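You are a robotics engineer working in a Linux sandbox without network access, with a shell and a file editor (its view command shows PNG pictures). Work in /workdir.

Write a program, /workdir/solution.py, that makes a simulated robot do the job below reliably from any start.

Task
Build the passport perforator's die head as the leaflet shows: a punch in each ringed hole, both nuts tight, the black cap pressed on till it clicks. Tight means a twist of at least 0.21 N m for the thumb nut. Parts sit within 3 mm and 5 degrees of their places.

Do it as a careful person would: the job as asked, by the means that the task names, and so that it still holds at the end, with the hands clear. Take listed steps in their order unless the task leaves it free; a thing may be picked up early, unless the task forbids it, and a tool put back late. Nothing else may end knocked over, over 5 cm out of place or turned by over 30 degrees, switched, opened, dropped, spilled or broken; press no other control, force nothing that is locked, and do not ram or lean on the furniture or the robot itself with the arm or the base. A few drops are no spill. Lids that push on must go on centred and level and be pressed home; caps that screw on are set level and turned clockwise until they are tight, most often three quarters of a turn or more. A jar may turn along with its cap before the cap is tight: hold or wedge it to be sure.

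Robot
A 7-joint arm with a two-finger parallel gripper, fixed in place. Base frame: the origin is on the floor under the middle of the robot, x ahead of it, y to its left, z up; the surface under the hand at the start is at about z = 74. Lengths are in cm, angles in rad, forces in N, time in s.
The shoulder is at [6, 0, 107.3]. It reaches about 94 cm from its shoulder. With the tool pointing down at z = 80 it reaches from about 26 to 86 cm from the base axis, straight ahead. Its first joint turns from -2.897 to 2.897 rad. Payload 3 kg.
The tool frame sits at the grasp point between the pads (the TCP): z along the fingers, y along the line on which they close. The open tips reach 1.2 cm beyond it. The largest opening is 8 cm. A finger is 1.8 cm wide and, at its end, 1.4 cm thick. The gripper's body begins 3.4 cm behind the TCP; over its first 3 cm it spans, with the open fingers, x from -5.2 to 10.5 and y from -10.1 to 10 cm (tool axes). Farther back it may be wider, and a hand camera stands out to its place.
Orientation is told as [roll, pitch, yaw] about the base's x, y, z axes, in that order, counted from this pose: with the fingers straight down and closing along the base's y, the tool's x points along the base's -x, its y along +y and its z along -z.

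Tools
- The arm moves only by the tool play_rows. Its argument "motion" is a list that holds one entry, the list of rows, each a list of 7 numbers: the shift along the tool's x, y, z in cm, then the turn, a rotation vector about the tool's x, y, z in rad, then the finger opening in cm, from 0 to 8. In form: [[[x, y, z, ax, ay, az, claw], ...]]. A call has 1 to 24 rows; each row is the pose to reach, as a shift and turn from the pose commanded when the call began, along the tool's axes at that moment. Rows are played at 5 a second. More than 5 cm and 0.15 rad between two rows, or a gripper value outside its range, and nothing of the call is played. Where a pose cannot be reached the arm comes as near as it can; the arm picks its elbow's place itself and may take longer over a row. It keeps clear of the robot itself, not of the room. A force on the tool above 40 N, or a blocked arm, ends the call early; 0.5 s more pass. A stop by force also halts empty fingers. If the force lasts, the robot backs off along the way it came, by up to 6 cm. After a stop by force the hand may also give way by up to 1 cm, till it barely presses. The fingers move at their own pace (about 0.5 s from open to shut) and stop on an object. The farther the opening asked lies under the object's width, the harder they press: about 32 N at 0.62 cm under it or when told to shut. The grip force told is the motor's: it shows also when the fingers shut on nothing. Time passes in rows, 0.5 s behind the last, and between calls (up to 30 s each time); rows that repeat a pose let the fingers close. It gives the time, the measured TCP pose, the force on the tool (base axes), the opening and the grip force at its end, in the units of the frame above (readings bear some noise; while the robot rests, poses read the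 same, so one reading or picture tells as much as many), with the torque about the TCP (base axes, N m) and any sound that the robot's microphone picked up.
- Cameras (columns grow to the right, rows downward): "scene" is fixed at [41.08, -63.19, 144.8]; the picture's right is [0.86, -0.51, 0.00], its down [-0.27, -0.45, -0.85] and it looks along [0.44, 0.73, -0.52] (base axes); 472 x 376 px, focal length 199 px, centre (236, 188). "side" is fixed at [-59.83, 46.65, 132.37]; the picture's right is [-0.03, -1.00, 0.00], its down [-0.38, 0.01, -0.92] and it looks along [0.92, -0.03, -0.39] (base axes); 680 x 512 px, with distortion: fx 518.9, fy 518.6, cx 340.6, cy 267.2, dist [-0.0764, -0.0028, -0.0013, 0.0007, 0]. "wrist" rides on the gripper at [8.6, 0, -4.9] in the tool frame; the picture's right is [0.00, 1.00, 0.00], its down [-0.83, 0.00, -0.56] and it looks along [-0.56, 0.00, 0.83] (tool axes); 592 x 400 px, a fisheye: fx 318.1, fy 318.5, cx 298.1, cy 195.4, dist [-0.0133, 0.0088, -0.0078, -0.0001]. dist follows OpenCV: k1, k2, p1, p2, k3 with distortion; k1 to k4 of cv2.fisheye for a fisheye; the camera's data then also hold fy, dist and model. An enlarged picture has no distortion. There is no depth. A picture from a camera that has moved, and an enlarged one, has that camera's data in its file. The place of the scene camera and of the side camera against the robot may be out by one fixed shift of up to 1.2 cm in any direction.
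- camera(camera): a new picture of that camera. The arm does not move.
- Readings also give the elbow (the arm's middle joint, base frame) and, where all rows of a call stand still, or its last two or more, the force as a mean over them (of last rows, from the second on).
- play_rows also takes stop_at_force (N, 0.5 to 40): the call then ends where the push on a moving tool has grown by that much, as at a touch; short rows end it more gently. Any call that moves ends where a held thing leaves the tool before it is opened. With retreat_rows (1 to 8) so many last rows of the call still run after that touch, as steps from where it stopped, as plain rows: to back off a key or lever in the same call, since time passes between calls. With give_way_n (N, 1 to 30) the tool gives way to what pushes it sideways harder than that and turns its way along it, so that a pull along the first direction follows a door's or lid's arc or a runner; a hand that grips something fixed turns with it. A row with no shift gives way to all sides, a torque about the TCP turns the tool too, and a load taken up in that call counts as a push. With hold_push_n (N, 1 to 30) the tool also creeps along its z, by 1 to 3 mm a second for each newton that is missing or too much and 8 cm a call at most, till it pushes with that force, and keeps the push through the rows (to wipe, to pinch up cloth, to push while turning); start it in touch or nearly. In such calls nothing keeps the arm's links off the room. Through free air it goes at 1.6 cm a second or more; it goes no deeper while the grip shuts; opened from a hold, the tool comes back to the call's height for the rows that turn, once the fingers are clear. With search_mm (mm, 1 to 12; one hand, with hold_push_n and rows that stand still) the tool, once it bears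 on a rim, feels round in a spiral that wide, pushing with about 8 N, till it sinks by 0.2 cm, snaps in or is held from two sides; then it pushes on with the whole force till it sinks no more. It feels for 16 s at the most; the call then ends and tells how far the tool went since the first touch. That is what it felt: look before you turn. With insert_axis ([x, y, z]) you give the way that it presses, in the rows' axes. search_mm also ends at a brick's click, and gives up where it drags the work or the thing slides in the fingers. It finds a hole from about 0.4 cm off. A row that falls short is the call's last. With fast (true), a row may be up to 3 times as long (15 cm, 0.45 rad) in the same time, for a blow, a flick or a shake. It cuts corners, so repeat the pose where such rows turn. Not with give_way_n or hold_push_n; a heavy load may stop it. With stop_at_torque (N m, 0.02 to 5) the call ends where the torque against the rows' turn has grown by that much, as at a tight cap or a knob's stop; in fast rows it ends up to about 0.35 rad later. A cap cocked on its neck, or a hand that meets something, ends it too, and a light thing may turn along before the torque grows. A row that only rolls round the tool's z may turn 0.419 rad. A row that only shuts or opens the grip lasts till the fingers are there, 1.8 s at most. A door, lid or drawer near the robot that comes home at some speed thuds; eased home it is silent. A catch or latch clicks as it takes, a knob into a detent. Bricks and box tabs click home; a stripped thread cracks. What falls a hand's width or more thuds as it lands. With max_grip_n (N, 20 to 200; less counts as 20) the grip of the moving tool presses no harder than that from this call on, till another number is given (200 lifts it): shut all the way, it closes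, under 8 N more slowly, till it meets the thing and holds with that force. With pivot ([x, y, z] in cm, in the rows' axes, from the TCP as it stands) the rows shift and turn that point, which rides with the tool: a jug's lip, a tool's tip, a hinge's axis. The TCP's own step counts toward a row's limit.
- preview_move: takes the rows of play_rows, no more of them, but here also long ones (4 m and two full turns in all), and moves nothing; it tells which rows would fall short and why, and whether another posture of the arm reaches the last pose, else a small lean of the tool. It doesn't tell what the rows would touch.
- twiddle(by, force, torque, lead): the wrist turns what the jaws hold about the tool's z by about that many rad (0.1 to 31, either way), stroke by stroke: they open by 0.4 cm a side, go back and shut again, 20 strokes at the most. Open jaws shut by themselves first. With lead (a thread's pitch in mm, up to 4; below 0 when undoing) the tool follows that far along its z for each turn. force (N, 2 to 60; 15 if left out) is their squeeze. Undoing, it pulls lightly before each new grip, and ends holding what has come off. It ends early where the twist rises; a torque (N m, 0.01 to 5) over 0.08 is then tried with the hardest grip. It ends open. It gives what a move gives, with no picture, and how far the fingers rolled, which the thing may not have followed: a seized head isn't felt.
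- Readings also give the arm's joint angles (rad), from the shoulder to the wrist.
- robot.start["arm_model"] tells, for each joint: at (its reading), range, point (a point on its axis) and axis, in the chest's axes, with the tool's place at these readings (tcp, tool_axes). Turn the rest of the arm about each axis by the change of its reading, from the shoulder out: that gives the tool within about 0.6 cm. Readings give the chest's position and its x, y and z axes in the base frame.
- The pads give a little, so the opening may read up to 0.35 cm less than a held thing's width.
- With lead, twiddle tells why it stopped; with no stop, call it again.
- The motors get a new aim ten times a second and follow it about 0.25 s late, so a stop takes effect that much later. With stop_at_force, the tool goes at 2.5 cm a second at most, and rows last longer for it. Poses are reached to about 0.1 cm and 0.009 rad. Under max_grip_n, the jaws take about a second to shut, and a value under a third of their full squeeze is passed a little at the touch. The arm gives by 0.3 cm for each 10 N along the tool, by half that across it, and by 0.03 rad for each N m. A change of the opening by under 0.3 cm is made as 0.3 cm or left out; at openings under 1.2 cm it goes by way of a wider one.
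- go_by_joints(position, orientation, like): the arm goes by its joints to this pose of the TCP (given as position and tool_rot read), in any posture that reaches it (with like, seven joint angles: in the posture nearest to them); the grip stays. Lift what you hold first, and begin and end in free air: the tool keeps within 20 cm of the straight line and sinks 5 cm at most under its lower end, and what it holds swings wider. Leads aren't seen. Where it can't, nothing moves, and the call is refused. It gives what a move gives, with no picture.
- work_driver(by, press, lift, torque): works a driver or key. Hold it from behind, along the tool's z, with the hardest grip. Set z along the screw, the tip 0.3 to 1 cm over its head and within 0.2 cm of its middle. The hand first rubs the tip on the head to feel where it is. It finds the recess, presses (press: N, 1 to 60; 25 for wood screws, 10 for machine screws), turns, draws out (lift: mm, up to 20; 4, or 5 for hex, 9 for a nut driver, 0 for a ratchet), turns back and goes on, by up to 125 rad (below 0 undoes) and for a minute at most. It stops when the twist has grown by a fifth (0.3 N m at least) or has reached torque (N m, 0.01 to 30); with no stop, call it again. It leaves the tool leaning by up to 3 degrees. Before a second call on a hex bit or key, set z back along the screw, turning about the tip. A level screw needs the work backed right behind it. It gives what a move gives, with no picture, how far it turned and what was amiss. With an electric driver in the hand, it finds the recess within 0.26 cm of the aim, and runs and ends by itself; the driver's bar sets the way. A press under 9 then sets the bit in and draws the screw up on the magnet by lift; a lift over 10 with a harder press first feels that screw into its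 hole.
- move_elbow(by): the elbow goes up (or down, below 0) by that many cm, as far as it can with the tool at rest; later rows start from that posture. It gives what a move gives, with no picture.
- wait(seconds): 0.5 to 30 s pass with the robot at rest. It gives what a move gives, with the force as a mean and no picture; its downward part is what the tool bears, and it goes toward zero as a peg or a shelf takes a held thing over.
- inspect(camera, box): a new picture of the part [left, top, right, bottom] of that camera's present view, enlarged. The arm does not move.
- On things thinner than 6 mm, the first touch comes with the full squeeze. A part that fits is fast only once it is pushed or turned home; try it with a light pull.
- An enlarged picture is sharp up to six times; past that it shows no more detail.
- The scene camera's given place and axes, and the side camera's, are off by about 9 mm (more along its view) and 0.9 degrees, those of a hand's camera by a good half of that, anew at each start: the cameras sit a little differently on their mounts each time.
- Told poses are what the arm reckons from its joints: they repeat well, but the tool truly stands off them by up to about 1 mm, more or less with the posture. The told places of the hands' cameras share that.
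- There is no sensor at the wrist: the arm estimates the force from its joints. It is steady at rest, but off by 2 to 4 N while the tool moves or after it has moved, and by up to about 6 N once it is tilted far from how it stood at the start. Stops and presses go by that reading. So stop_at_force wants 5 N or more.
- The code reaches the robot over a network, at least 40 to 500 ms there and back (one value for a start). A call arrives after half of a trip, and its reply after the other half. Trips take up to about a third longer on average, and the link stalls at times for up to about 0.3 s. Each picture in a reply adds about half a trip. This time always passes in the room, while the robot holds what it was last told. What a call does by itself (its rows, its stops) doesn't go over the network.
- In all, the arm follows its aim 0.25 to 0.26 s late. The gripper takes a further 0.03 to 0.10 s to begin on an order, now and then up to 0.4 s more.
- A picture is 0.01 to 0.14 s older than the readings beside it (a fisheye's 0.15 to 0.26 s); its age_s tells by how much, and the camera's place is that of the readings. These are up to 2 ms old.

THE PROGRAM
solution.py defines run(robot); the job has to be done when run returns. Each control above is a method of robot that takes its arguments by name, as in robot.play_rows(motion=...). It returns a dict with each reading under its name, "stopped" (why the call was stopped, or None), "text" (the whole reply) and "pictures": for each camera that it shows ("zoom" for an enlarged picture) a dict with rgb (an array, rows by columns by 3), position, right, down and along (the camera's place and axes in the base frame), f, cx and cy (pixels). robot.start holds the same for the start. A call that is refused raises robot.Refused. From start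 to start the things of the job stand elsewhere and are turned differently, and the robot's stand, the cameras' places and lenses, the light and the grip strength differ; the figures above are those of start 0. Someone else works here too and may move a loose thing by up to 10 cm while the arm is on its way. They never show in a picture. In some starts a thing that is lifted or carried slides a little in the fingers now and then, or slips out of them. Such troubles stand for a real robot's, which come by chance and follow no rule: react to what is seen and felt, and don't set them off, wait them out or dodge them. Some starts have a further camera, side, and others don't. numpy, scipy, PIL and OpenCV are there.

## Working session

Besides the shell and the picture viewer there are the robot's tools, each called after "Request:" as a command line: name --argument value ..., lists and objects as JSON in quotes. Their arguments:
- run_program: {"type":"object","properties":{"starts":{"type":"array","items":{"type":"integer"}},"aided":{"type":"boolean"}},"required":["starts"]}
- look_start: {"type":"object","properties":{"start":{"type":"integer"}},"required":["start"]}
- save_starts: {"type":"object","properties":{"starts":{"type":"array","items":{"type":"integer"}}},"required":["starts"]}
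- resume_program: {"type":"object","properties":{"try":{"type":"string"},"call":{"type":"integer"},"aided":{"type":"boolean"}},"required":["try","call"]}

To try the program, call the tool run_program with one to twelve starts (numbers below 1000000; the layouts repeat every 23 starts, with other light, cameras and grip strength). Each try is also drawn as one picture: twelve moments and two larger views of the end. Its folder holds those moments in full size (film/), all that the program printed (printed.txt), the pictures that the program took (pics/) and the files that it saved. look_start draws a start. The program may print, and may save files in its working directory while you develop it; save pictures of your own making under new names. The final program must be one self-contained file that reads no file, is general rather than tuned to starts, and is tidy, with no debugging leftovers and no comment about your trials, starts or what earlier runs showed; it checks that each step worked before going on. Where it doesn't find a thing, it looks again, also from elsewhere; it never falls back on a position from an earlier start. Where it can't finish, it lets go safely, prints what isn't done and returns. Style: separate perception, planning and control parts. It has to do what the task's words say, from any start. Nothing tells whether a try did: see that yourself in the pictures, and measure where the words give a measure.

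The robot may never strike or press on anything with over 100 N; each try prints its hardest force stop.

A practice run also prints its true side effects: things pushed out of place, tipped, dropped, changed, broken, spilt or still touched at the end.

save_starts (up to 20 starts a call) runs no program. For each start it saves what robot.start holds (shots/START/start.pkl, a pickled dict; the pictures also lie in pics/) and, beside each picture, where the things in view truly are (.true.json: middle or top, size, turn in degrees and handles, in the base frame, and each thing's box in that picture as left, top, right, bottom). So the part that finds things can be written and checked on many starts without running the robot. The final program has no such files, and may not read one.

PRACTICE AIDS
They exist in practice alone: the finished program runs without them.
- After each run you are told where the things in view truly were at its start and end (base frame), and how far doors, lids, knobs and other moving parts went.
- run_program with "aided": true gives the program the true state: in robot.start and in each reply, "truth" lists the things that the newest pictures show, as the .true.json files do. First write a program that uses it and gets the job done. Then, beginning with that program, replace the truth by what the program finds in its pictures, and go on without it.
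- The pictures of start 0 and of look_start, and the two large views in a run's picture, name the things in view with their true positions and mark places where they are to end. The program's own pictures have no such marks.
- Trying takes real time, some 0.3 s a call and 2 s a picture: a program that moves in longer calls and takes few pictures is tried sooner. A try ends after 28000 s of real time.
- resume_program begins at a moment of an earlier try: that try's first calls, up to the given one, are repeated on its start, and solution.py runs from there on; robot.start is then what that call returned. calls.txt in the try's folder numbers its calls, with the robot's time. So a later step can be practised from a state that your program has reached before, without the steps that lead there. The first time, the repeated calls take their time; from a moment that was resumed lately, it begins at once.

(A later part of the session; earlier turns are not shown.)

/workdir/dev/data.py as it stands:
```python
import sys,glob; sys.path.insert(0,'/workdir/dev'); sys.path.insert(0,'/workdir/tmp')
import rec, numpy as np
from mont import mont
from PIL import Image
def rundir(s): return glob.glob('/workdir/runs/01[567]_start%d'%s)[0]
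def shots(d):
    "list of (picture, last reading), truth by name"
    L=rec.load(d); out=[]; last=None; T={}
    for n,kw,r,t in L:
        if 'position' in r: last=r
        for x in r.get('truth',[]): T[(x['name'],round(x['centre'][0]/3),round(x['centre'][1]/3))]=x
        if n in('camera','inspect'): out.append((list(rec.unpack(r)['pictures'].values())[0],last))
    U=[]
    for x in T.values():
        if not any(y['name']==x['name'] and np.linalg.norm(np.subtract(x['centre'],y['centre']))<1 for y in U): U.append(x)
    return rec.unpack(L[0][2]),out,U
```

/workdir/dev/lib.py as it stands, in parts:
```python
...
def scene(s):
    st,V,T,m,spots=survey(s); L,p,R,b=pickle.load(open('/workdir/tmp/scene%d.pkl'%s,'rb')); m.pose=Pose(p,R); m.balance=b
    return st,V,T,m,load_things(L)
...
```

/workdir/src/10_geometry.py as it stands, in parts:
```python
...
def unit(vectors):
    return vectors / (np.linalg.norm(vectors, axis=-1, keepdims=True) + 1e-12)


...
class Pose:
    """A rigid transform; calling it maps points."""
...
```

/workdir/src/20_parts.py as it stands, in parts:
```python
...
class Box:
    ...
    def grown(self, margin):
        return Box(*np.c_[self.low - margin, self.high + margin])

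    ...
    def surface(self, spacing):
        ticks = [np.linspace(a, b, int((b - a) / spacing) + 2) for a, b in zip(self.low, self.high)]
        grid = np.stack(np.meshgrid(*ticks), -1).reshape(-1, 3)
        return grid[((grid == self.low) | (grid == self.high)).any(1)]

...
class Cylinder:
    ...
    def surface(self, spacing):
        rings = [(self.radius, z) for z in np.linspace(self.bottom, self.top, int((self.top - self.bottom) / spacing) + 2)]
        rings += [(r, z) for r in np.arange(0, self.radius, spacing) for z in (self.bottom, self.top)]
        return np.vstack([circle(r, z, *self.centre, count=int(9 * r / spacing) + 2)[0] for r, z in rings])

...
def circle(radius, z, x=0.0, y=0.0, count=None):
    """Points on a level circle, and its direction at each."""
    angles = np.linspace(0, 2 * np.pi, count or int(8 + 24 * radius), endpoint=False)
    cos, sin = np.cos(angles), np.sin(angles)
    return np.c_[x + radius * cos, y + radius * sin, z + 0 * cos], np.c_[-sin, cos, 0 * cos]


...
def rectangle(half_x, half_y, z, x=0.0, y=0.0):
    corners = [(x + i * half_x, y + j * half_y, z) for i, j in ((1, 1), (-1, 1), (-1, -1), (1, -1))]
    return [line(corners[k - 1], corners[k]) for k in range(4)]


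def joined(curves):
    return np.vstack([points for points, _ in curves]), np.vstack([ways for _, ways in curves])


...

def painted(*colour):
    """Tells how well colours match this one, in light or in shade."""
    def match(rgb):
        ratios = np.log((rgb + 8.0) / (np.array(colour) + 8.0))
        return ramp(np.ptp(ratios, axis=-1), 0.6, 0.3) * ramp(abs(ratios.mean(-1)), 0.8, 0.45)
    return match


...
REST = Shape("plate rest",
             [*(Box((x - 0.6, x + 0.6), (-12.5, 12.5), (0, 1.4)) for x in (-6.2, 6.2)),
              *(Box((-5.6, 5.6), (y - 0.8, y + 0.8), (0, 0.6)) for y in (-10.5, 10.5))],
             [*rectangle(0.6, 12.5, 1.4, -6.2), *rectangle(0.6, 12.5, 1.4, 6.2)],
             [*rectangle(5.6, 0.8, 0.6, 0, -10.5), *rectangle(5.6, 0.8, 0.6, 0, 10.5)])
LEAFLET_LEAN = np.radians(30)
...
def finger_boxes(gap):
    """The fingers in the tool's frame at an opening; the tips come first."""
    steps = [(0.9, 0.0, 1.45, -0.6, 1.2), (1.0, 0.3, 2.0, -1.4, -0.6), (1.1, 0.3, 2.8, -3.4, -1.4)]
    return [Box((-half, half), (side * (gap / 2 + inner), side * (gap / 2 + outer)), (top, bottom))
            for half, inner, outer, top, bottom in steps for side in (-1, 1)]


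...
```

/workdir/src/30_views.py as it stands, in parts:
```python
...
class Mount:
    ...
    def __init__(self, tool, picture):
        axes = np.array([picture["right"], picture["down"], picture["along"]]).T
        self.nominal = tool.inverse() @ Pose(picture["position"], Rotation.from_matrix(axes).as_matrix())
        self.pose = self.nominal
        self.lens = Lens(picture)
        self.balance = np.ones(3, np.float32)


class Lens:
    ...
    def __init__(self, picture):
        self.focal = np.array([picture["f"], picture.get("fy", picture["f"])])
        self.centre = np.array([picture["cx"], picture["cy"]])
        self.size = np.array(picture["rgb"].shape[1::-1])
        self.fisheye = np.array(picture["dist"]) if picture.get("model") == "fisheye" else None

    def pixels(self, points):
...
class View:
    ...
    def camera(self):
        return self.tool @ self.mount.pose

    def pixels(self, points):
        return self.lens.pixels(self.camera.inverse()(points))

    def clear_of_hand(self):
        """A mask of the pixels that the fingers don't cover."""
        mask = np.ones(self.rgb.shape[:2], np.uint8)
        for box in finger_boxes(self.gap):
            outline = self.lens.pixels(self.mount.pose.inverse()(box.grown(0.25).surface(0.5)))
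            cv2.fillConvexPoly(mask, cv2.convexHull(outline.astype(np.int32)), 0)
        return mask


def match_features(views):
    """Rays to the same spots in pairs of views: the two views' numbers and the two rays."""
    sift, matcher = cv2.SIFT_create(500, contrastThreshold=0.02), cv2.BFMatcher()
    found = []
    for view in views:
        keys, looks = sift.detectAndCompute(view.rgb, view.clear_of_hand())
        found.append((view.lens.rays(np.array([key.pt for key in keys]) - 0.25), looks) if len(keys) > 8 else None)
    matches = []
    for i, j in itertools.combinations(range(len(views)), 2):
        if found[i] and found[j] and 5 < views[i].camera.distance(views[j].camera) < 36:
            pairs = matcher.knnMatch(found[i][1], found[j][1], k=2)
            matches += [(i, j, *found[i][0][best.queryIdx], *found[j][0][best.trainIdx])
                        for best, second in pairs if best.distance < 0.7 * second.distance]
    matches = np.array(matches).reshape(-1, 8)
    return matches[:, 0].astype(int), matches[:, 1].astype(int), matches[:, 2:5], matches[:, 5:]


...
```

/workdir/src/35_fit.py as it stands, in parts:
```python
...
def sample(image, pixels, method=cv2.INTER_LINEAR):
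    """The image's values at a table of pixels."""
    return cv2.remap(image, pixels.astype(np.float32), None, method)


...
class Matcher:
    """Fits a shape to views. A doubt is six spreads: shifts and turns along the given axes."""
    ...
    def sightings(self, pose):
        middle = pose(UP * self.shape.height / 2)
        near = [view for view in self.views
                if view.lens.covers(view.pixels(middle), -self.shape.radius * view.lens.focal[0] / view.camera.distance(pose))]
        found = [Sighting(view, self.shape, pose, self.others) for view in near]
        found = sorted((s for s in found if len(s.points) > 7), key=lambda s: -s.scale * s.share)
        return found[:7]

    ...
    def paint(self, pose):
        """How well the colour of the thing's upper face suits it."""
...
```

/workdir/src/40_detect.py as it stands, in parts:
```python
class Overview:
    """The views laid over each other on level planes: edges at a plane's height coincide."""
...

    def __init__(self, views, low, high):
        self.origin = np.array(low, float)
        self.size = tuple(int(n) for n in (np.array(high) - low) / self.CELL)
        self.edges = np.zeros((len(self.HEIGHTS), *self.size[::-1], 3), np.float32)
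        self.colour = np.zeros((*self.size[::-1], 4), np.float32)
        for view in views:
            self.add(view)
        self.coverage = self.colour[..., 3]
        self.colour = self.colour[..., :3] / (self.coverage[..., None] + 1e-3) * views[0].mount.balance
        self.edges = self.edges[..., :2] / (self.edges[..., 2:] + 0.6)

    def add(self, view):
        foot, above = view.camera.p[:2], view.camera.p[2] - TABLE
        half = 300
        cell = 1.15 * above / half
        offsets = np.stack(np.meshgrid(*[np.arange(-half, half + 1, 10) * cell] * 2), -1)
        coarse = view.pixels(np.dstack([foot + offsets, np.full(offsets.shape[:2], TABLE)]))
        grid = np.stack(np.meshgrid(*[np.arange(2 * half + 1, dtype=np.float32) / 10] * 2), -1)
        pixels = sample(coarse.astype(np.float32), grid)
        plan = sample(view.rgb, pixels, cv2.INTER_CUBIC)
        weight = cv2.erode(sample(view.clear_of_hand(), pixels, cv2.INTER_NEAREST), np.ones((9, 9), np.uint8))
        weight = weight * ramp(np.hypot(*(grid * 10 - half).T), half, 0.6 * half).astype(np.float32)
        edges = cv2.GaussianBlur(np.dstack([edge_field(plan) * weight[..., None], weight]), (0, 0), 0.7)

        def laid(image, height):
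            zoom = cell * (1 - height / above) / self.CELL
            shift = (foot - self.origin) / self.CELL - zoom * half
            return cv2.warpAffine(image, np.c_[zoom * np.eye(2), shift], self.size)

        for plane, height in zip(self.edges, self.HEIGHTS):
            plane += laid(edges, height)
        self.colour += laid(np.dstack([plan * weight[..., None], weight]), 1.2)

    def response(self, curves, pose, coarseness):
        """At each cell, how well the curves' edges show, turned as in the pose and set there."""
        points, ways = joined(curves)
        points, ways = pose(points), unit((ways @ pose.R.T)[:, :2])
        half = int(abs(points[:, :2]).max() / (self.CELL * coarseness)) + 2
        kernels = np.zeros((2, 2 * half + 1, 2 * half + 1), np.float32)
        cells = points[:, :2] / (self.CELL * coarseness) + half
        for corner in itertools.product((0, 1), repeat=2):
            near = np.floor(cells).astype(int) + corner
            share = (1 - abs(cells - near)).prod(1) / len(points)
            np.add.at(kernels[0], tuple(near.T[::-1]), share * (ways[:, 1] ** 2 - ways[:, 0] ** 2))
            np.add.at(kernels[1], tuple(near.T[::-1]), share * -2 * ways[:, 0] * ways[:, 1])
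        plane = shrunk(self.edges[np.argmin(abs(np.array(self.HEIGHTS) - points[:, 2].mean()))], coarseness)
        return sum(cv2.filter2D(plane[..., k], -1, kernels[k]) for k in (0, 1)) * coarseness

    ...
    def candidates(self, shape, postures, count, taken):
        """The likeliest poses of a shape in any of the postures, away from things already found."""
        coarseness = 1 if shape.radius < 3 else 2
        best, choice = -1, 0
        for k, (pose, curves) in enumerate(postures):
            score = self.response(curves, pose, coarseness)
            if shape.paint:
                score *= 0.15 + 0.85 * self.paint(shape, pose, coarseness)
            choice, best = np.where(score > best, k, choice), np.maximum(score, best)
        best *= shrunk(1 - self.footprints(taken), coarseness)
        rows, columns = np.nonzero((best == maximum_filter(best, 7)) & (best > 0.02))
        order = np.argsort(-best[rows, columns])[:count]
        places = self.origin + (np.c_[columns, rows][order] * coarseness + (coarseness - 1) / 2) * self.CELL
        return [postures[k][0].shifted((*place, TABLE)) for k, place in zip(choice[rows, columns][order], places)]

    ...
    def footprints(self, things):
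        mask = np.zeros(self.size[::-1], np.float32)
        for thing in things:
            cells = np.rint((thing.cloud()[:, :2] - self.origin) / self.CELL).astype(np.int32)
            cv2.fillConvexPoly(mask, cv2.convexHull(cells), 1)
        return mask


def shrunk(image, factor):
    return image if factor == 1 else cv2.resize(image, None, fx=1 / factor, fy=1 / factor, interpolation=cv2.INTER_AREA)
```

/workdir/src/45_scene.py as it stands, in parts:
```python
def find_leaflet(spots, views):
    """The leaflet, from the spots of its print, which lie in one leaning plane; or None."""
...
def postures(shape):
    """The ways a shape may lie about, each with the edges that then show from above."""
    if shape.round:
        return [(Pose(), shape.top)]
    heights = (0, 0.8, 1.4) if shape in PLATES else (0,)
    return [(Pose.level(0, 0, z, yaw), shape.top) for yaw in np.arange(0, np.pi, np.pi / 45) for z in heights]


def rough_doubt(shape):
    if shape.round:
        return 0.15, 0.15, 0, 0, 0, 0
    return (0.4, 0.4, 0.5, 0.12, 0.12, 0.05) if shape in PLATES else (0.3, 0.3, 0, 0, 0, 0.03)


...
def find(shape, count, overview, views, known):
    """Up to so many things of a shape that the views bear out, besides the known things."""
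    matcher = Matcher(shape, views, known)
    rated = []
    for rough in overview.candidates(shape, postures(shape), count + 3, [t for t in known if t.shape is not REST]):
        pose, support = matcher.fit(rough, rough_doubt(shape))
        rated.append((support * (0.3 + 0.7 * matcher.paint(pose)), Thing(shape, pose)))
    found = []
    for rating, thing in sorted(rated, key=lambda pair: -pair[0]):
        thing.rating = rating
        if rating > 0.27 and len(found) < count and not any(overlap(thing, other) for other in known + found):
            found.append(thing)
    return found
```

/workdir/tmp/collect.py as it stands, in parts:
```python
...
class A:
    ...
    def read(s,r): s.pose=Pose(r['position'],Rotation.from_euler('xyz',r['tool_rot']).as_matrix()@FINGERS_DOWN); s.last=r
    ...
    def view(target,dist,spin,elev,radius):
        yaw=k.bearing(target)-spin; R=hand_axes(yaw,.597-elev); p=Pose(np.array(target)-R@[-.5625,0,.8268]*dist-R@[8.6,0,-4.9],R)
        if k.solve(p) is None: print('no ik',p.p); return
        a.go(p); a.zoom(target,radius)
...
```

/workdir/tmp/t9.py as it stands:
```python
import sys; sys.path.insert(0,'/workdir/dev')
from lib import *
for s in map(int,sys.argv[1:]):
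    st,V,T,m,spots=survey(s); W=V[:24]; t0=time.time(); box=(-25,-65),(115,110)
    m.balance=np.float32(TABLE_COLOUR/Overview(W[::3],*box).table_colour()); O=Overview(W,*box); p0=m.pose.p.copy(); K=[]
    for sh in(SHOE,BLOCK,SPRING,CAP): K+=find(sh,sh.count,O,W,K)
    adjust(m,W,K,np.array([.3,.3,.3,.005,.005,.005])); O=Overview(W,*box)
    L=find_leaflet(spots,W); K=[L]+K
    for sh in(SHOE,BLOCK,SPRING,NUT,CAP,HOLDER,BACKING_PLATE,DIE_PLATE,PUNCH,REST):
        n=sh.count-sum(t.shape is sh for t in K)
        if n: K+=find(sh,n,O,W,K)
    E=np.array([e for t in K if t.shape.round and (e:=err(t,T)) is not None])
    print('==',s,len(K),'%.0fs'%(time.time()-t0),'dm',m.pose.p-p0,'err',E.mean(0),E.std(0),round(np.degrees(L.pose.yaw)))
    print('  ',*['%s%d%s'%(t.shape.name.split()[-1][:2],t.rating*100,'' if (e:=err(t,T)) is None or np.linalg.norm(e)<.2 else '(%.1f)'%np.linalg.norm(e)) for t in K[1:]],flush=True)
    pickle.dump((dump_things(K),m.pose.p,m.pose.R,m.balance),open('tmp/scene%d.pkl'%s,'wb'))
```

View /workdir/tmp/a.png

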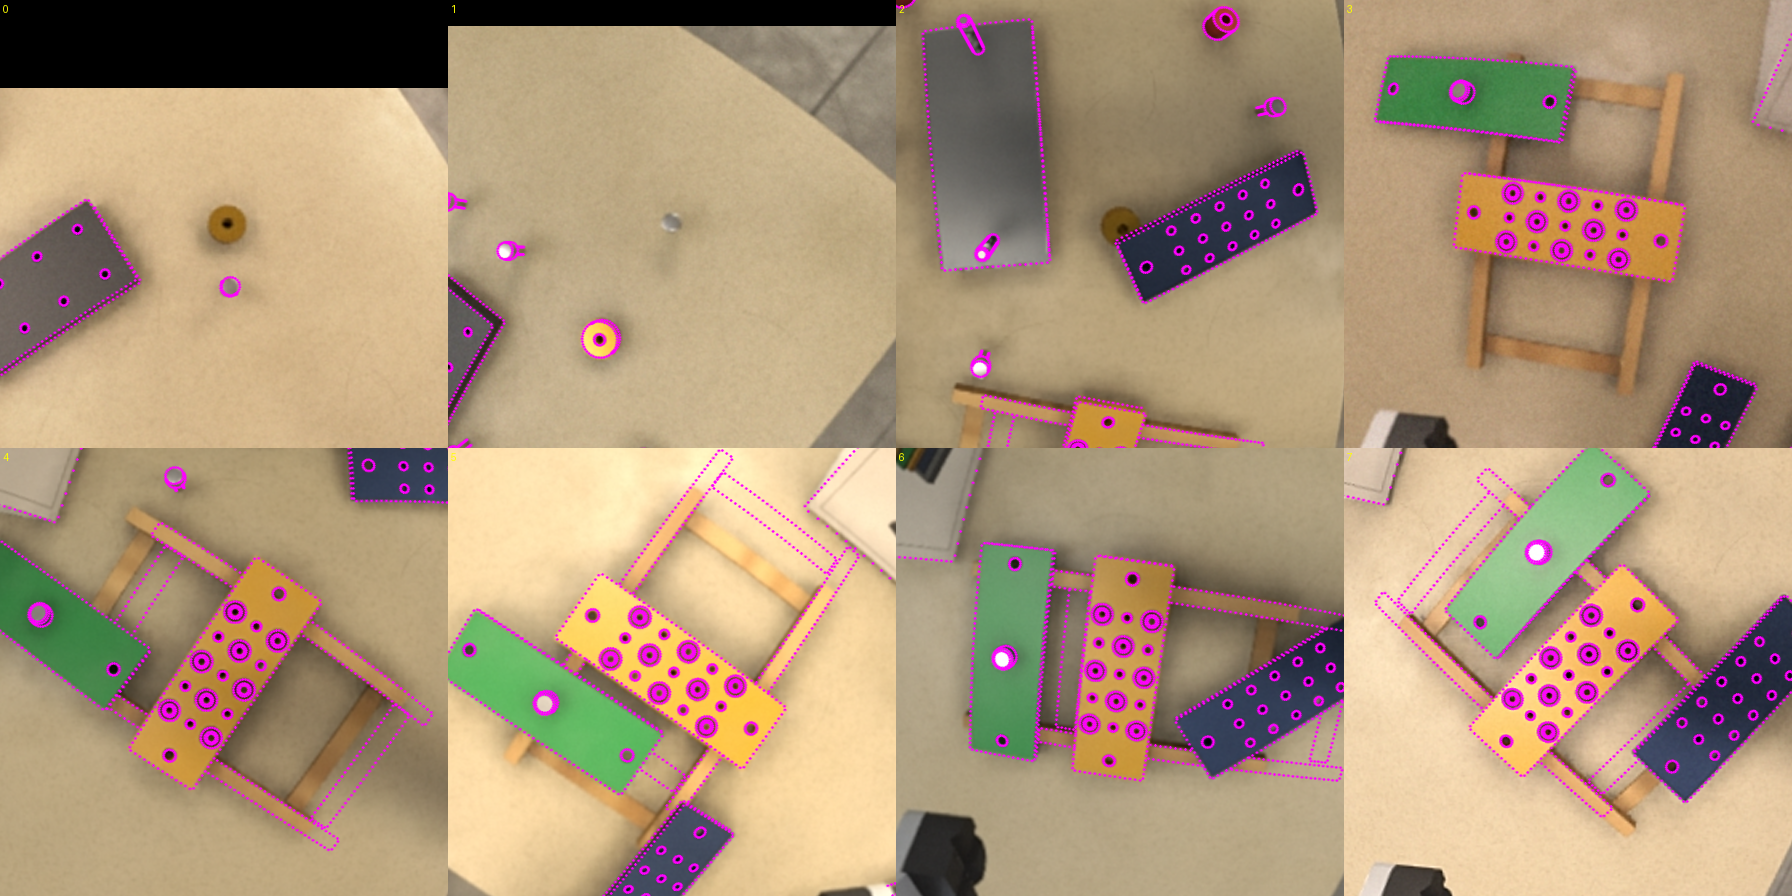

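```bash
cd /workdir; python - <<'EOF'
s=open('src/30_views.py').read()
a=s.index('    def clear_of_hand'); b=s.index('def match_features')
s=s[:a]+'''    def uncovered(self, things=()):
        """A mask of the pixels that neither the fingers nor the things cover."""
        mask = np.ones(self.rgb.shape[:2], np.uint8)
        fingers = [self.tool(box.grown(0.25).surface(0.5)) for box in finger_boxes(self.gap)]
        for cloud in fingers + [thing.cloud() for thing in things]:
            ahead = cloud[unit(cloud - self.camera.p) @ self.camera.R[:, 2] > 0.3]
            if len(ahead):
                cv2.fillConvexPoly(mask, cv2.convexHull(self.pixels(ahead).astype(np.int32)), 0)
        return mask


'''+s[b:]
s=s.replace('view.clear_of_hand()','view.uncovered()')
open('src/30_views.py','w').write(s)
s=open('src/40_detect.py').read()
s=s.replace('def __init__(self, views, low, high):','def __init__(self, views, low, high, hiding=()):').replace('self.add(view)','self.add(view, hiding)').replace('def add(self, view):','def add(self, view, hiding):').replace('view.clear_of_hand()','view.uncovered(hiding)')
a=s.index('    def response'); b=s.index('    def paint')
s=s[:a]+'''    def response(self, planes, curves, pose, coarseness):
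        """At each cell, how well the curves' edges show, turned as in the pose and set there."""
        points, ways = joined(curves)
        points, ways = pose(points), unit((ways @ pose.R.T)[:, :2])
        levels = abs(points[:, 2:] - self.HEIGHTS).argmin(1)
        half = int(abs(points[:, :2]).max() / (self.CELL * coarseness)) + 2
        kernels = np.zeros((len(planes), 2, 2 * half + 1, 2 * half + 1), np.float32)
        cells = points[:, :2] / (self.CELL * coarseness) + half
        for corner in itertools.product((0, 1), repeat=2):
            near = np.floor(cells).astype(int) + corner
            share = (1 - abs(cells - near)).prod(1) / len(points)
            np.add.at(kernels, (levels, 0, *near.T[::-1]), share * (ways[:, 1] ** 2 - ways[:, 0] ** 2))
            np.add.at(kernels, (levels, 1, *near.T[::-1]), share * -2 * ways[:, 0] * ways[:, 1])
        return coarseness * sum(cv2.filter2D(planes[level][k], -1, kernels[level, k]) for level in set(levels) for k in (0, 1))

'''+s[b:]
s=s.replace('''        best, choice = -1, 0
''','''        unexplained = 1 - self.footprints(taken)
        planes = [[shrunk(plane[..., k] * unexplained, coarseness) for k in (0, 1)] for plane in self.edges]
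        best, choice = -1, 0
''').replace("self.response(curves, pose, coarseness)","self.response(planes, curves, pose, coarseness)").replace("        best *= shrunk(1 - self.footprints(taken), coarseness)\n","")
s=s.replace('''        for thing in things:
            cells = np.rint((thing.cloud()[:, :2] - self.origin) / self.CELL).astype(np.int32)
            cv2.fillConvexPoly(mask, cv2.convexHull(cells), 1)
        return mask''','''        for thing in things:
            for solid in thing.shape.solids:
                cells = np.rint((thing.pose(solid.surface(0.6))[:, :2] - self.origin) / self.CELL).astype(np.int32)
                cv2.fillConvexPoly(mask, cv2.convexHull(cells), 1)
        return cv2.dilate(mask, np.ones((3, 3), np.uint8))''')
open('src/40_detect.py','w').write(s)
s=open('src/20_parts.py').read()
s=s.replace('''             [*rectangle(0.6, 12.5, 1.4, -6.2), *rectangle(0.6, 12.5, 1.4, 6.2)],
             [*rectangle(5.6, 0.8, 0.6, 0, -10.5), *rectangle(5.6, 0.8, 0.6, 0, 10.5)])''','''             [*rectangle(0.6, 12.5, 1.4, -6.2), *rectangle(0.6, 12.5, 1.4, 6.2),
              *rectangle(5.6, 0.8, 0.6, 0, -10.5), *rectangle(5.6, 0.8, 0.6, 0, 10.5)])''')
open('src/20_parts.py','w').write(s)
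s=open('src/45_scene.py').read()
s=s.replace("count + 3, [t for t in known if t.shape is not REST])","count + 4, known)")
open('src/45_scene.py','w').write(s)
s=open('tmp/t9.py').read()
s=s.replace("    L=find_leaflet(spots,W); K=[L]+K\n","    L=find_leaflet(spots,W); K=[L]+K; O=Overview(W,*box,[L])\n").replace(".005])); O=Overview(W,*box)",".005]))")
open('tmp/t9.py','w').write(s)
EOF
export OMP_NUM_THREADS=1 OPENBLAS_NUM_THREADS=1; (python tmp/t9.py $(seq 0 11) > tmp/o1 2>&1 &  python tmp/t9.py $(seq 12 22) > tmp/o2 2>&1; wait); cat tmp/o1 tmp/o2
```

```text
== 0 20 39s dm [0.047 0.02  0.052] err [-0.034  0.029  0.017] [0.035 0.044 0.024] -47
   sh58 bl79 sp73 sp72 ca73 nu69 nu43 ho55 pl58 pl68 pu55 pu53 pu51 pu50 pu49 pu48 pu46 pu45 re67
== 1 20 38s dm [-0.16  -0.037  0.287] err [0.084 0.023 0.017] [0.04  0.039 0.024] -44
   sh49 bl49 sp63 sp59 ca68 nu69 nu67 ho54 pl69 pl73 pu57 pu55 pu53 pu51 pu51 pu50 pu50 pu46 re59
== 2 20 39s dm [ 0.045  0.121 -0.154] err [0.022 0.018 0.017] [0.041 0.03  0.024] -44
   sh54 bl68 sp71 sp68 ca78 nu68 nu62 ho55 pl68 pl71 pu53 pu52 pu51 pu50 pu47 pu47 pu46 pu46 re62
== 3 20 39s dm [0.014 0.094 0.04 ] err [ 0.007 -0.032  0.019] [0.04  0.035 0.024] -45
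   sh54 bl84 sp83 sp80 ca80 nu71 nu65 ho54 pl65 pl74 pu59 pu56 pu56 pu55 pu55 pu53 pu52 pu45 re72
== 4 20 41s dm [ 0.106 -0.039 -0.252] err [0.047 0.051 0.019] [0.042 0.035 0.024] -45
   sh49 bl57 sp53 sp52 ca67 nu67 nu67 ho51 pl68 pl62 pu56 pu55 pu54 pu54 pu53 pu52 pu51 pu45 re61
== 5 20 39s dm [-0.101  0.093  0.154] err [0.038 0.001 0.019] [0.036 0.04  0.024] -45
   sh54 bl62 sp66 sp50 ca67 nu62 nu55 ho46 pl65(0.2) pl55 pu51 pu49 pu49 pu49 pu48 pu47 pu47 pu46 re70
== 6 20 37s dm [-0.051 -0.001  0.041] err [-0.132 -0.064  0.017] [0.036 0.041 0.024] -46
   sh58 bl85 sp85 sp78(0.2) ca83 nu67 nu63 ho54 pl63(0.3) pl72 pu57 pu57 pu56 pu55 pu55 pu55 pu54 pu52 re73
== 7 20 39s dm [-0.025  0.092  0.145] err [-0.089  0.016  0.019] [0.028 0.033 0.024] -44
   sh55 bl83 sp82 sp79 ca83 nu64 nu62 ho50 pl72 pl72 pu60 pu58 pu57 pu55 pu54 pu54 pu54 pu53 re63
== 8 20 41s dm [ 0.046  0.079 -0.114] err [ 0.012 -0.013  0.017] [0.029 0.027 0.024] -43
   sh54 bl74 sp72 sp66 ca80 nu59 nu57 ho56 pl62 pl65 pu54 pu53 pu51 pu51 pu48 pu46 pu45 pu45 re60
== 9 19 40s dm [ 0.181  0.027 -0.363] err [ 0.087 -0.118  0.014] [0.043 0.052 0.022] -44
   sh45(0.2) bl50 sp49 sp34(0.3) ca61 nu53 ho51 pl73 pl57(0.3) pu58 pu57(0.2) pu56 pu55 pu55 pu51 pu50 pu50(0.2) re70
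== 10 20 42s dm [ 0.306  0.012 -0.199] err [-0.006 -0.237  0.019] [0.056 0.044 0.024] -45
   sh43 bl55 sp57(0.3) sp55 ca67(0.3) nu65(0.3) nu58(0.3) ho51 pl71(0.3) pl73(0.2) pu58(0.2) pu56 pu55(0.3) pu55(0.2) pu54 pu52(0.2) pu47(0.3) pu44(0.2) re68
== 11 20 39s dm [-0.105  0.15   0.082] err [0.018 0.027 0.019] [0.034 0.033 0.024] -45
   sh57 bl77 sp77 sp77 ca67 nu69 nu65 ho52 pl67 pl70 pu60 pu55 pu55 pu52 pu51 pu49 pu49 pu41 re64
== 12 20 39s dm [ 0.098 -0.022  0.013] err [ 0.01  -0.026  0.017] [0.047 0.046 0.024] -49
   sh58 bl90 sp83 sp81 ca79 nu76 nu60 ho50 pl55 pl68 pu58 pu57 pu53 pu53 pu53 pu52 pu52 pu50 re64
== 13 20 39s dm [ 0.059  0.009 -0.208] err [0.02  0.026 0.017] [0.033 0.033 0.024] -46
   sh56 bl74 sp69 sp62 ca76 nu67 nu64 ho55 pl62 pl71 pu53 pu53 pu53 pu52 pu49 pu49 pu48 pu48 re73
== 14 20 39s dm [ 0.028  0.149 -0.381] err [0.075 0.091 0.017] [0.049 0.044 0.024] -90
   sh43 bl44 sp50 sp49 ca55 nu65 nu61 ho53 pl65(0.3) pl65 pu55 pu54 pu54 pu52 pu50 pu48 pu48 pu44 re64
== 15 20 41s dm [ 0.048  0.103 -0.428] err [0.061 0.064 0.017] [0.046 0.037 0.024] -47
   sh40 bl41 sp44 sp43 ca56 nu66 nu58 ho46 pl65 pl68 pu53 pu52 pu50 pu48 pu48 pu46 pu43 pu37 re71
== 16 20 41s dm [ 0.114  0.037 -0.369] err [-0.019  0.022  0.019] [0.028 0.029 0.024] -45
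   sh45 bl50 sp58 sp54 ca63 nu70 nu68 ho56 pl67 pl66 pu50 pu47 pu46 pu46 pu46 pu46 pu45 pu45 re67
== 17 20 40s dm [ 0.001  0.016 -0.399] err [ 0.089 -0.034  0.017] [0.043 0.055 0.024] -50
   sh48 bl51 sp55 sp53 ca64 nu66 nu65 ho54 pl64 pl71 pu58(0.2) pu49 pu49 pu48 pu47 pu46 pu45 pu38 re66
== 18 20 39s dm [ 0.012 -0.034  0.115] err [ 0.025 -0.061  0.017] [0.038 0.051 0.024] -43
   sh53 bl77 sp76 sp75 ca77 nu71 nu70 ho52 pl69 pl74 pu53 pu52 pu50 pu50 pu50 pu49 pu46 pu43 re64
== 19 20 38s dm [ 0.073  0.028 -0.116] err [ 0.006 -0.009  0.019] [0.035 0.033 0.024] -43
   sh53 bl74 sp72 sp63 ca69 nu68 nu67 ho54 pl61 pl65 pu54 pu49 pu49 pu48 pu47 pu46 pu42 pu37 re60
== 20 20 41s dm [ 0.156  0.067 -0.502] err [ 0.074 -0.056  0.017] [0.034 0.033 0.024] -46
   sh37 bl28 sp40 sp39 ca45 nu75 nu59 ho56 pl75 pl66 pu54 pu53 pu51 pu49 pu49 pu48 pu45 pu44 re66
== 21 20 41s dm [ 0.103  0.165 -0.067] err [-0.071  0.041  0.017] [0.031 0.038 0.024] -40
   sh57 bl72 sp77 sp75 ca76 nu60 nu47 ho52 pl67 pl69 pu54 pu53 pu52 pu52 pu50 pu50 pu49 pu46 re65
== 22 19 41s dm [-0.024  0.079  0.113] err [0.036 0.169 0.017] [0.038 0.041 0.024] -45
   sh52 bl80(0.2) sp78(0.2) sp73 ca83 nu64 ho54 pl67(0.2) pl72 pu55(0.2) pu54(0.2) pu51 pu48(0.2) pu47(0.2) pu45 pu45 pu44 re65
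```

```bash
cd /workdir; cat > tmp/t11.py <<'EOF'
import sys; sys.path.insert(0,'/workdir/dev')
from lib import *
st,V,T,m,K=scene(9); W=V[:24]; O=Overview(W,(-25,-65),(115,110),K[:1])
K2=[k for k in K if k.shape is not NUT]; M=Matcher(NUT,W,K2)
for c in O.candidates(NUT,postures(NUT),6,K2):
    p,s=M.fit(c,rough_doubt(NUT)); print(c.p,s,M.paint(p))
p=Pose((82.55,25.9,74)); print(M.fit(p,rough_doubt(NUT))[1],M.paint(p))
for s in M.sightings(p): print(np.median(sample(s.view.rgb,s.view.pixels(p(circle(1.1,1.5)[0]))[None])[0],0)*m.balance)
i=((p.p[:2]-O.origin)/.2).astype(int); print(O.colour[i[1],i[0]+4])
EOF
python tmp/t11.py
```

```text
[60.8 42.4 74. ] 0.7318527115864044 0.6230485048118051
[82.4 25.8 74. ] 0.6736596437410636 0.6575560920777136
[44.8 46.8 74. ] 0.16577604876257837 0.6168490023936382
[43.8 48.  74. ] 0.1404115191921328 0.695821506746935
[36.4 57.2 74. ] 0.12059042448449836 0.646097444934703
[46.4 48.2 74. ] 0.1509779872164042 0.7639590554974207
0.6740763557114267 0.5628666613116187
[134.996  95.274  26.55 ]
[113.105  79.165  21.515]
[225.753 226.447 184.479]
[232.594 234.732 221.1  ]
[130.435  93.893  32.043]
[109.456  79.165  32.043]
[142.293 109.081  51.727]
[151.801 130.735  85.879]
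```

```bash
cd /workdir; grep -l twiddle runs/*/calls.txt; for d in 010 011 012 013 014; do echo "== $d"; grep -n -B1 -A1 twiddle runs/${d}_start0/calls.txt | cut -c1-150 | head -14; done; for d in 010 011 012 013; do echo "== $d"; grep -i -E "twid|stroke|rolled" runs/${d}_start0/printed.txt | cut -c1-420 | head -8; done
```

```text
runs/009_start0/calls.txt
runs/010_start0/calls.txt
runs/012_start0/calls.txt
runs/013_start0/calls.txt
runs/014_start0/calls.txt
== 010
240-240 353.8 s inspect
241:241 414.8 s twiddle
242-242 415.1 s inspect
243:243 475.6 s twiddle
244-244 475.9 s inspect
245:245 536.1 s twiddle
246-246 536.4 s inspect
247:247 596.5 s twiddle
248-248 596.8 s inspect
== 011
== 012
306-306 515.2 s play_rows
307:307 553.4 s twiddle
308-308 553.7 s inspect
== 013
306-306 515.2 s play_rows
307:307 553.4 s twiddle
308-308 553.7 s inspect
--
313-313 560.1 s play_rows
314:314 577.5 s twiddle
315-315 577.9 s inspect
--
346-346 622.4 s play_rows
347:347 632.3 s twiddle
348-348 632.6 s inspect
349:349 652.1 s twiddle
350-350 652.4 s inspect
351:351 669.3 s twiddle
== 014
306-306 515.2 s play_rows
307:307 553.4 s twiddle
308-308 553.7 s inspect
--
313-313 560.1 s play_rows
314:314 577.5 s twiddle
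315-315 577.9 s inspect
== 010
tw [36.17, 47.22, 83.6] [0.004, -0.005, -1.496] [1.1, 0.2, -0.6] [-0.2, 0.16, -0.16] 4.2 0.1 None ['fingers rolled: 15.359', 'strokes: 6']
tw [36.15, 47.19, 83.39] [-0.009, -0.003, -1.334] [0.9, -0.4, -0.6] [-0.07, 0.06, -0.14] 4.2 0.1 None ['fingers rolled: 15.533', 'strokes: 6']
tw [36.14, 47.16, 83.1] [-0.002, 0.011, -0.136] [0.9, 1.0, 0.1] [-0.27, 0.21, -0.07] 4.17 0.1 None ['fingers rolled: 11.362', 'strokes: 6']
tw [36.14, 47.05, 83.03] [-0.005, 0.0, -1.358] [0.7, -1.3, 1.0] [-0.02, 0.07, -0.05] 4.23 0.0 None ['fingers rolled: 13.788', 'strokes: 5']
== 011
== 012
tw 553.4 [36.5, 47.07, 83.19] [0.0, 0.01, 1.801] [1.0, 0.1, 0.1] [-0.06, 0.15, -0.09] 4.29 0.0 the twist at the wrist rose to the torque asked for ['fingers rolled: 8.57', 'strokes: 5']
dict_keys(['stopped', 'text', 'time', 'position', 'tool_rot', 'ft_force', 'mean force', 'wrist_torque', 'finger_gap', 'finger_force', 'joint angles', 'elbow', 'chest position', 'chest axes', 'fingers rolled', 'strokes', 'truth', 'pictures'])
== 013
tw2 577.5 [46.53, 37.27, 83.04] [-0.003, -0.002, -0.761] [0.4, 0.3, -1.7] [-0.16, 0.17, -0.11] 4.17 0.1 the twist at the wrist rose to the torque asked for ['fingers rolled: 2.269', 'strokes: 3']
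tw 0.3 632.3 [46.51, 37.21, 83.12] [0.0, -0.009, 0.88] [1.8, 1.0, -1.1] [-0.09, 0.43, -0.2] 4.23 0.0 None ['fingers rolled: 3.002', 'strokes: 2']
tw 0.45 652.1 [46.53, 37.26, 83.12] [0.003, 0.0, -0.03] [1.9, 1.6, -0.5] [-0.3, 0.24, -0.04] 4.26 0.1 None ['fingers rolled: 3.002', 'strokes: 3']
tw 0.6 669.3 [46.57, 37.17, 83.12] [0.004, -0.005, -0.935] [2.8, 0.5, -1.2] [-0.03, 0.18, -0.08] 4.35 0.0 None ['fingers rolled: 3.002', 'strokes: 3']
tw 0.8 692.7 [46.53, 37.24, 83.06] [0.004, 0.005, -0.797] [1.3, 0.7, -1.6] [0.0, 0.1, -0.06] 4.29 0.0 None ['fingers rolled: 3.002', 'strokes: 3']
tw 1.1 715.6 [46.54, 37.22, 83.1] [0.007, 0.007, -0.67] [1.2, -0.5, -1.3] [-0.03, 0.23, -0.1] 4.26 0.1 None ['fingers rolled: 3.002', 'strokes: 3']
```

```bash
cd /workdir; cut -c1-200 runs/014_start0/printed.txt | head -70; echo; cut -c1-170 runs/012_start0/printed.txt | tail -40
```

```text
push 8 616.3 [41.52, 42.05, 84.71] [0.003, 0.005, -2.403] [1.5, -0.5, -0.7] [0.09, 0.21, 0.01] 0.0 23.3 stopped in row 6: the force on [] []
push 20 618.7 [41.54, 42.08, 84.65] [0.003, 0.005, -2.403] [2.0, -0.4, -1.6] [0.0, 0.3, -0.04] 0.0 23.3 stopped in row 8: the force on ['heard: snap'] []
push 28 621.6 [41.53, 42.08, 84.61] [0.003, 0.003, -2.403] [-0.3, 0.2, 0.2] [-0.15, 0.11, -0.14] 0.0 23.3 stopped in row 10: the force o [] []
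push 35 624.8 [41.56, 42.18, 84.59] [0.003, 0.003, -2.403] [0.5, 0.6, 2.6] [-0.12, 0.15, -0.14] 0.0 23.8 stopped in row 12: the force o [] []
   nut [([46.6, 37.3, 82.2], -28.0, 0), ([36.6, 47.1, 82.2], -149.0, 0), ([41.6, 42.1, 81.7], -45.0, 0), ([41.6, 42.1, 82.4], 123.0, 0)]
close 638.5 [46.54, 37.26, 83.1] [0.0, 0.002, 1.501] [2.7, 0.8, -1.1] [-0.12, 0.28, -0.12] 2.73 32.4 None [] []
roll 639.7 [46.54, 37.29, 83.1] [0.0, 0.002, 1.456] [1.4, 1.4, -0.7] [-0.15, 0.3, -0.04] 2.7 32.1 None [] []
roll 640.9 [46.54, 37.26, 83.1] [0.0, 0.002, 1.4] [-0.2, 0.0, 1.1] [-0.08, 0.29, -0.13] 2.7 31.2 None [] []
   nut [([46.6, 37.3, 82.2], -28.0, 0), ([36.6, 47.1, 82.2], -149.0, 0), ([41.6, 42.1, 81.7], -45.0, 0), ([41.6, 42.1, 82.4], 123.0, 0)]
roll 642.6 [46.54, 37.27, 83.1] [-0.002, 0.001, 1.358] [2.4, 2.2, -0.3] [-0.25, 0.32, 0.06] 2.67 30.0 None [] []
roll 643.9 [46.54, 37.28, 83.1] [-0.002, 0.002, 1.306] [3.2, 2.3, 0.6] [-0.23, 0.25, 0.12] 2.67 30.5 None [] []
   nut [([46.6, 37.3, 82.2], -30.0, 0), ([36.6, 47.1, 82.2], -149.0, 0), ([41.6, 42.1, 81.7], -45.0, 0), ([41.6, 42.1, 82.4], 123.0, 0)]
roll 645.5 [46.55, 37.3, 83.1] [-0.002, 0.002, 1.262] [3.0, 2.4, 0.7] [-0.3, 0.21, 0.36] 2.67 30.5 None [] []
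roll 646.8 [46.53, 37.24, 83.1] [-0.002, 0.0, 1.211] [0.8, -0.2, 0.4] [-0.13, 0.16, 0.28] 2.7 31.5 None [] []
   nut [([46.6, 37.3, 82.2], -31.0, 0), ([36.6, 47.1, 82.2], -149.0, 0), ([41.6, 42.1, 81.7], -45.0, 0), ([41.6, 42.1, 82.4], 123.0, 0)]
roll 648.4 [46.54, 37.29, 83.11] [-0.001, 0.0, 1.059] [2.0, 0.5, 1.0] [-0.08, 0.23, 0.16] 2.76 32.2 None [] []
roll 649.6 [46.54, 37.28, 83.11] [0.0, -0.002, 0.906] [1.9, -0.4, 1.0] [-0.08, 0.33, -0.21] 2.73 31.5 None [] []
   nut [([46.6, 37.3, 82.2], -31.0, 0), ([36.6, 47.1, 82.2], -149.0, 0), ([41.6, 42.1, 81.7], -45.0, 0), ([41.6, 42.1, 82.4], 123.0, 0)]
roll 651.3 [46.54, 37.28, 83.11] [0.0, -0.002, 0.756] [1.6, 1.0, 0.2] [-0.15, 0.16, 0.21] 2.67 29.9 None [] []
roll 652.5 [46.54, 37.28, 83.11] [0.0, -0.002, 0.613] [1.2, -0.3, 0.0] [-0.18, 0.1, 0.29] 2.73 31.5 None [] []
   nut [([46.6, 37.3, 82.2], -31.0, 0), ([36.6, 47.1, 82.2], -149.0, 0), ([41.6, 42.1, 81.7], -45.0, 0), ([41.6, 42.1, 82.4], 123.0, 0)]
roll 654.3 [46.54, 37.28, 83.12] [0.0, -0.003, 0.454] [2.4, 0.8, 0.1] [-0.03, 0.25, 0.05] 2.73 31.9 None [] []
roll 655.5 [46.54, 37.29, 83.12] [0.0, -0.004, 0.298] [2.0, 0.8, -2.4] [-0.15, 0.26, -0.09] 2.7 30.8 None [] []
   nut [([46.6, 37.3, 82.2], -31.0, 0), ([36.6, 47.1, 82.2], -149.0, 0), ([41.6, 42.1, 81.7], -45.0, 0), ([41.6, 42.1, 82.4], 123.0, 0)]
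roll 657.2 [46.49, 37.28, 83.11] [0.002, -0.005, 0.166] [-1.4, 1.8, -0.1] [-0.07, 0.1, 0.26] 2.7 31.2 None [] []
roll 658.4 [46.55, 37.28, 83.11] [0.002, -0.005, 0.003] [1.3, 2.5, -1.1] [0.04, 0.07, -0.02] 2.76 31.9 None [] []
   nut [([46.6, 37.3, 82.2], -31.0, 0), ([36.6, 47.1, 82.2], -149.0, 0), ([41.6, 42.1, 81.7], -45.0, 0), ([41.6, 42.1, 82.4], 123.0, 0)]
   nut [([46.6, 37.3, 82.2], -31.0, 0), ([36.6, 47.1, 82.2], -149.0, 0), ([41.6, 42.1, 81.7], -45.0, 0), ([41.6, 42.1, 82.4], 123.0, 0)]

turn 491.9 [46.52, 37.29, 83.26] [0.001, -0.004, -0.573] [2.5, -0.4, -0.2] [0.09, 0.23, -0.07] 2.7 32.3 None []
back 496.4 [46.54, 37.3, 83.26] [0.0, 0.003, -2.304] [1.6, -1.3, -0.6] [0.06, 0.23, -0.09] 3.6 0.3 None []
turn 500.0 [46.49, 37.29, 83.17] [0.0, 0.0, -0.604] [1.7, 2.7, 0.1] [-0.21, 0.07, -0.17] 2.76 32.5 None []
back 503.5 [46.57, 37.24, 83.18] [0.0, -0.002, -2.309] [1.4, 1.9, -0.5] [-0.18, 0.18, -0.16] 3.66 0.1 None []
turn 506.1 [46.52, 37.21, 83.14] [-0.002, 0.0, 1.358] [0.2, -2.3, 1.1] [0.06, 0.27, 0.04] 2.67 32.2 None []
back 508.7 [46.57, 37.34, 83.15] [0.002, 0.0, -2.121] [0.8, 0.8, -1.0] [-0.14, 0.16, -0.06] 3.57 0.1 None []
   nut [([46.6, 37.3, 82.3], 151.0, 0), ([36.6, 47.1, 82.4], -8.0, 0), ([41.6, 42.2, 81.7], -44.0, 0), ([60.9, 44.6, 74.9], 124.0, 0)]
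tw 553.4 [36.5, 47.07, 83.19] [0.0, 0.01, 1.801] [1.0, 0.1, 0.1] [-0.06, 0.15, -0.09] 4.29 0.0 the twist at the wrist rose to the torque asked for ['fingers rolled: 8.57'
89.0510184764862
   nut [([46.6, 37.3, 82.3], 151.0, 0), ([36.5, 47.1, 82.2], -149.0, 0), ([41.6, 42.1, 81.7], -44.0, 0), ([60.9, 44.6, 74.9], 124.0, 0)]
dict_keys(['stopped', 'text', 'time', 'position', 'tool_rot', 'ft_force', 'mean force', 'wrist_torque', 'finger_gap', 'finger_force', 'joint angles', 'elbow', 'chest posi
```

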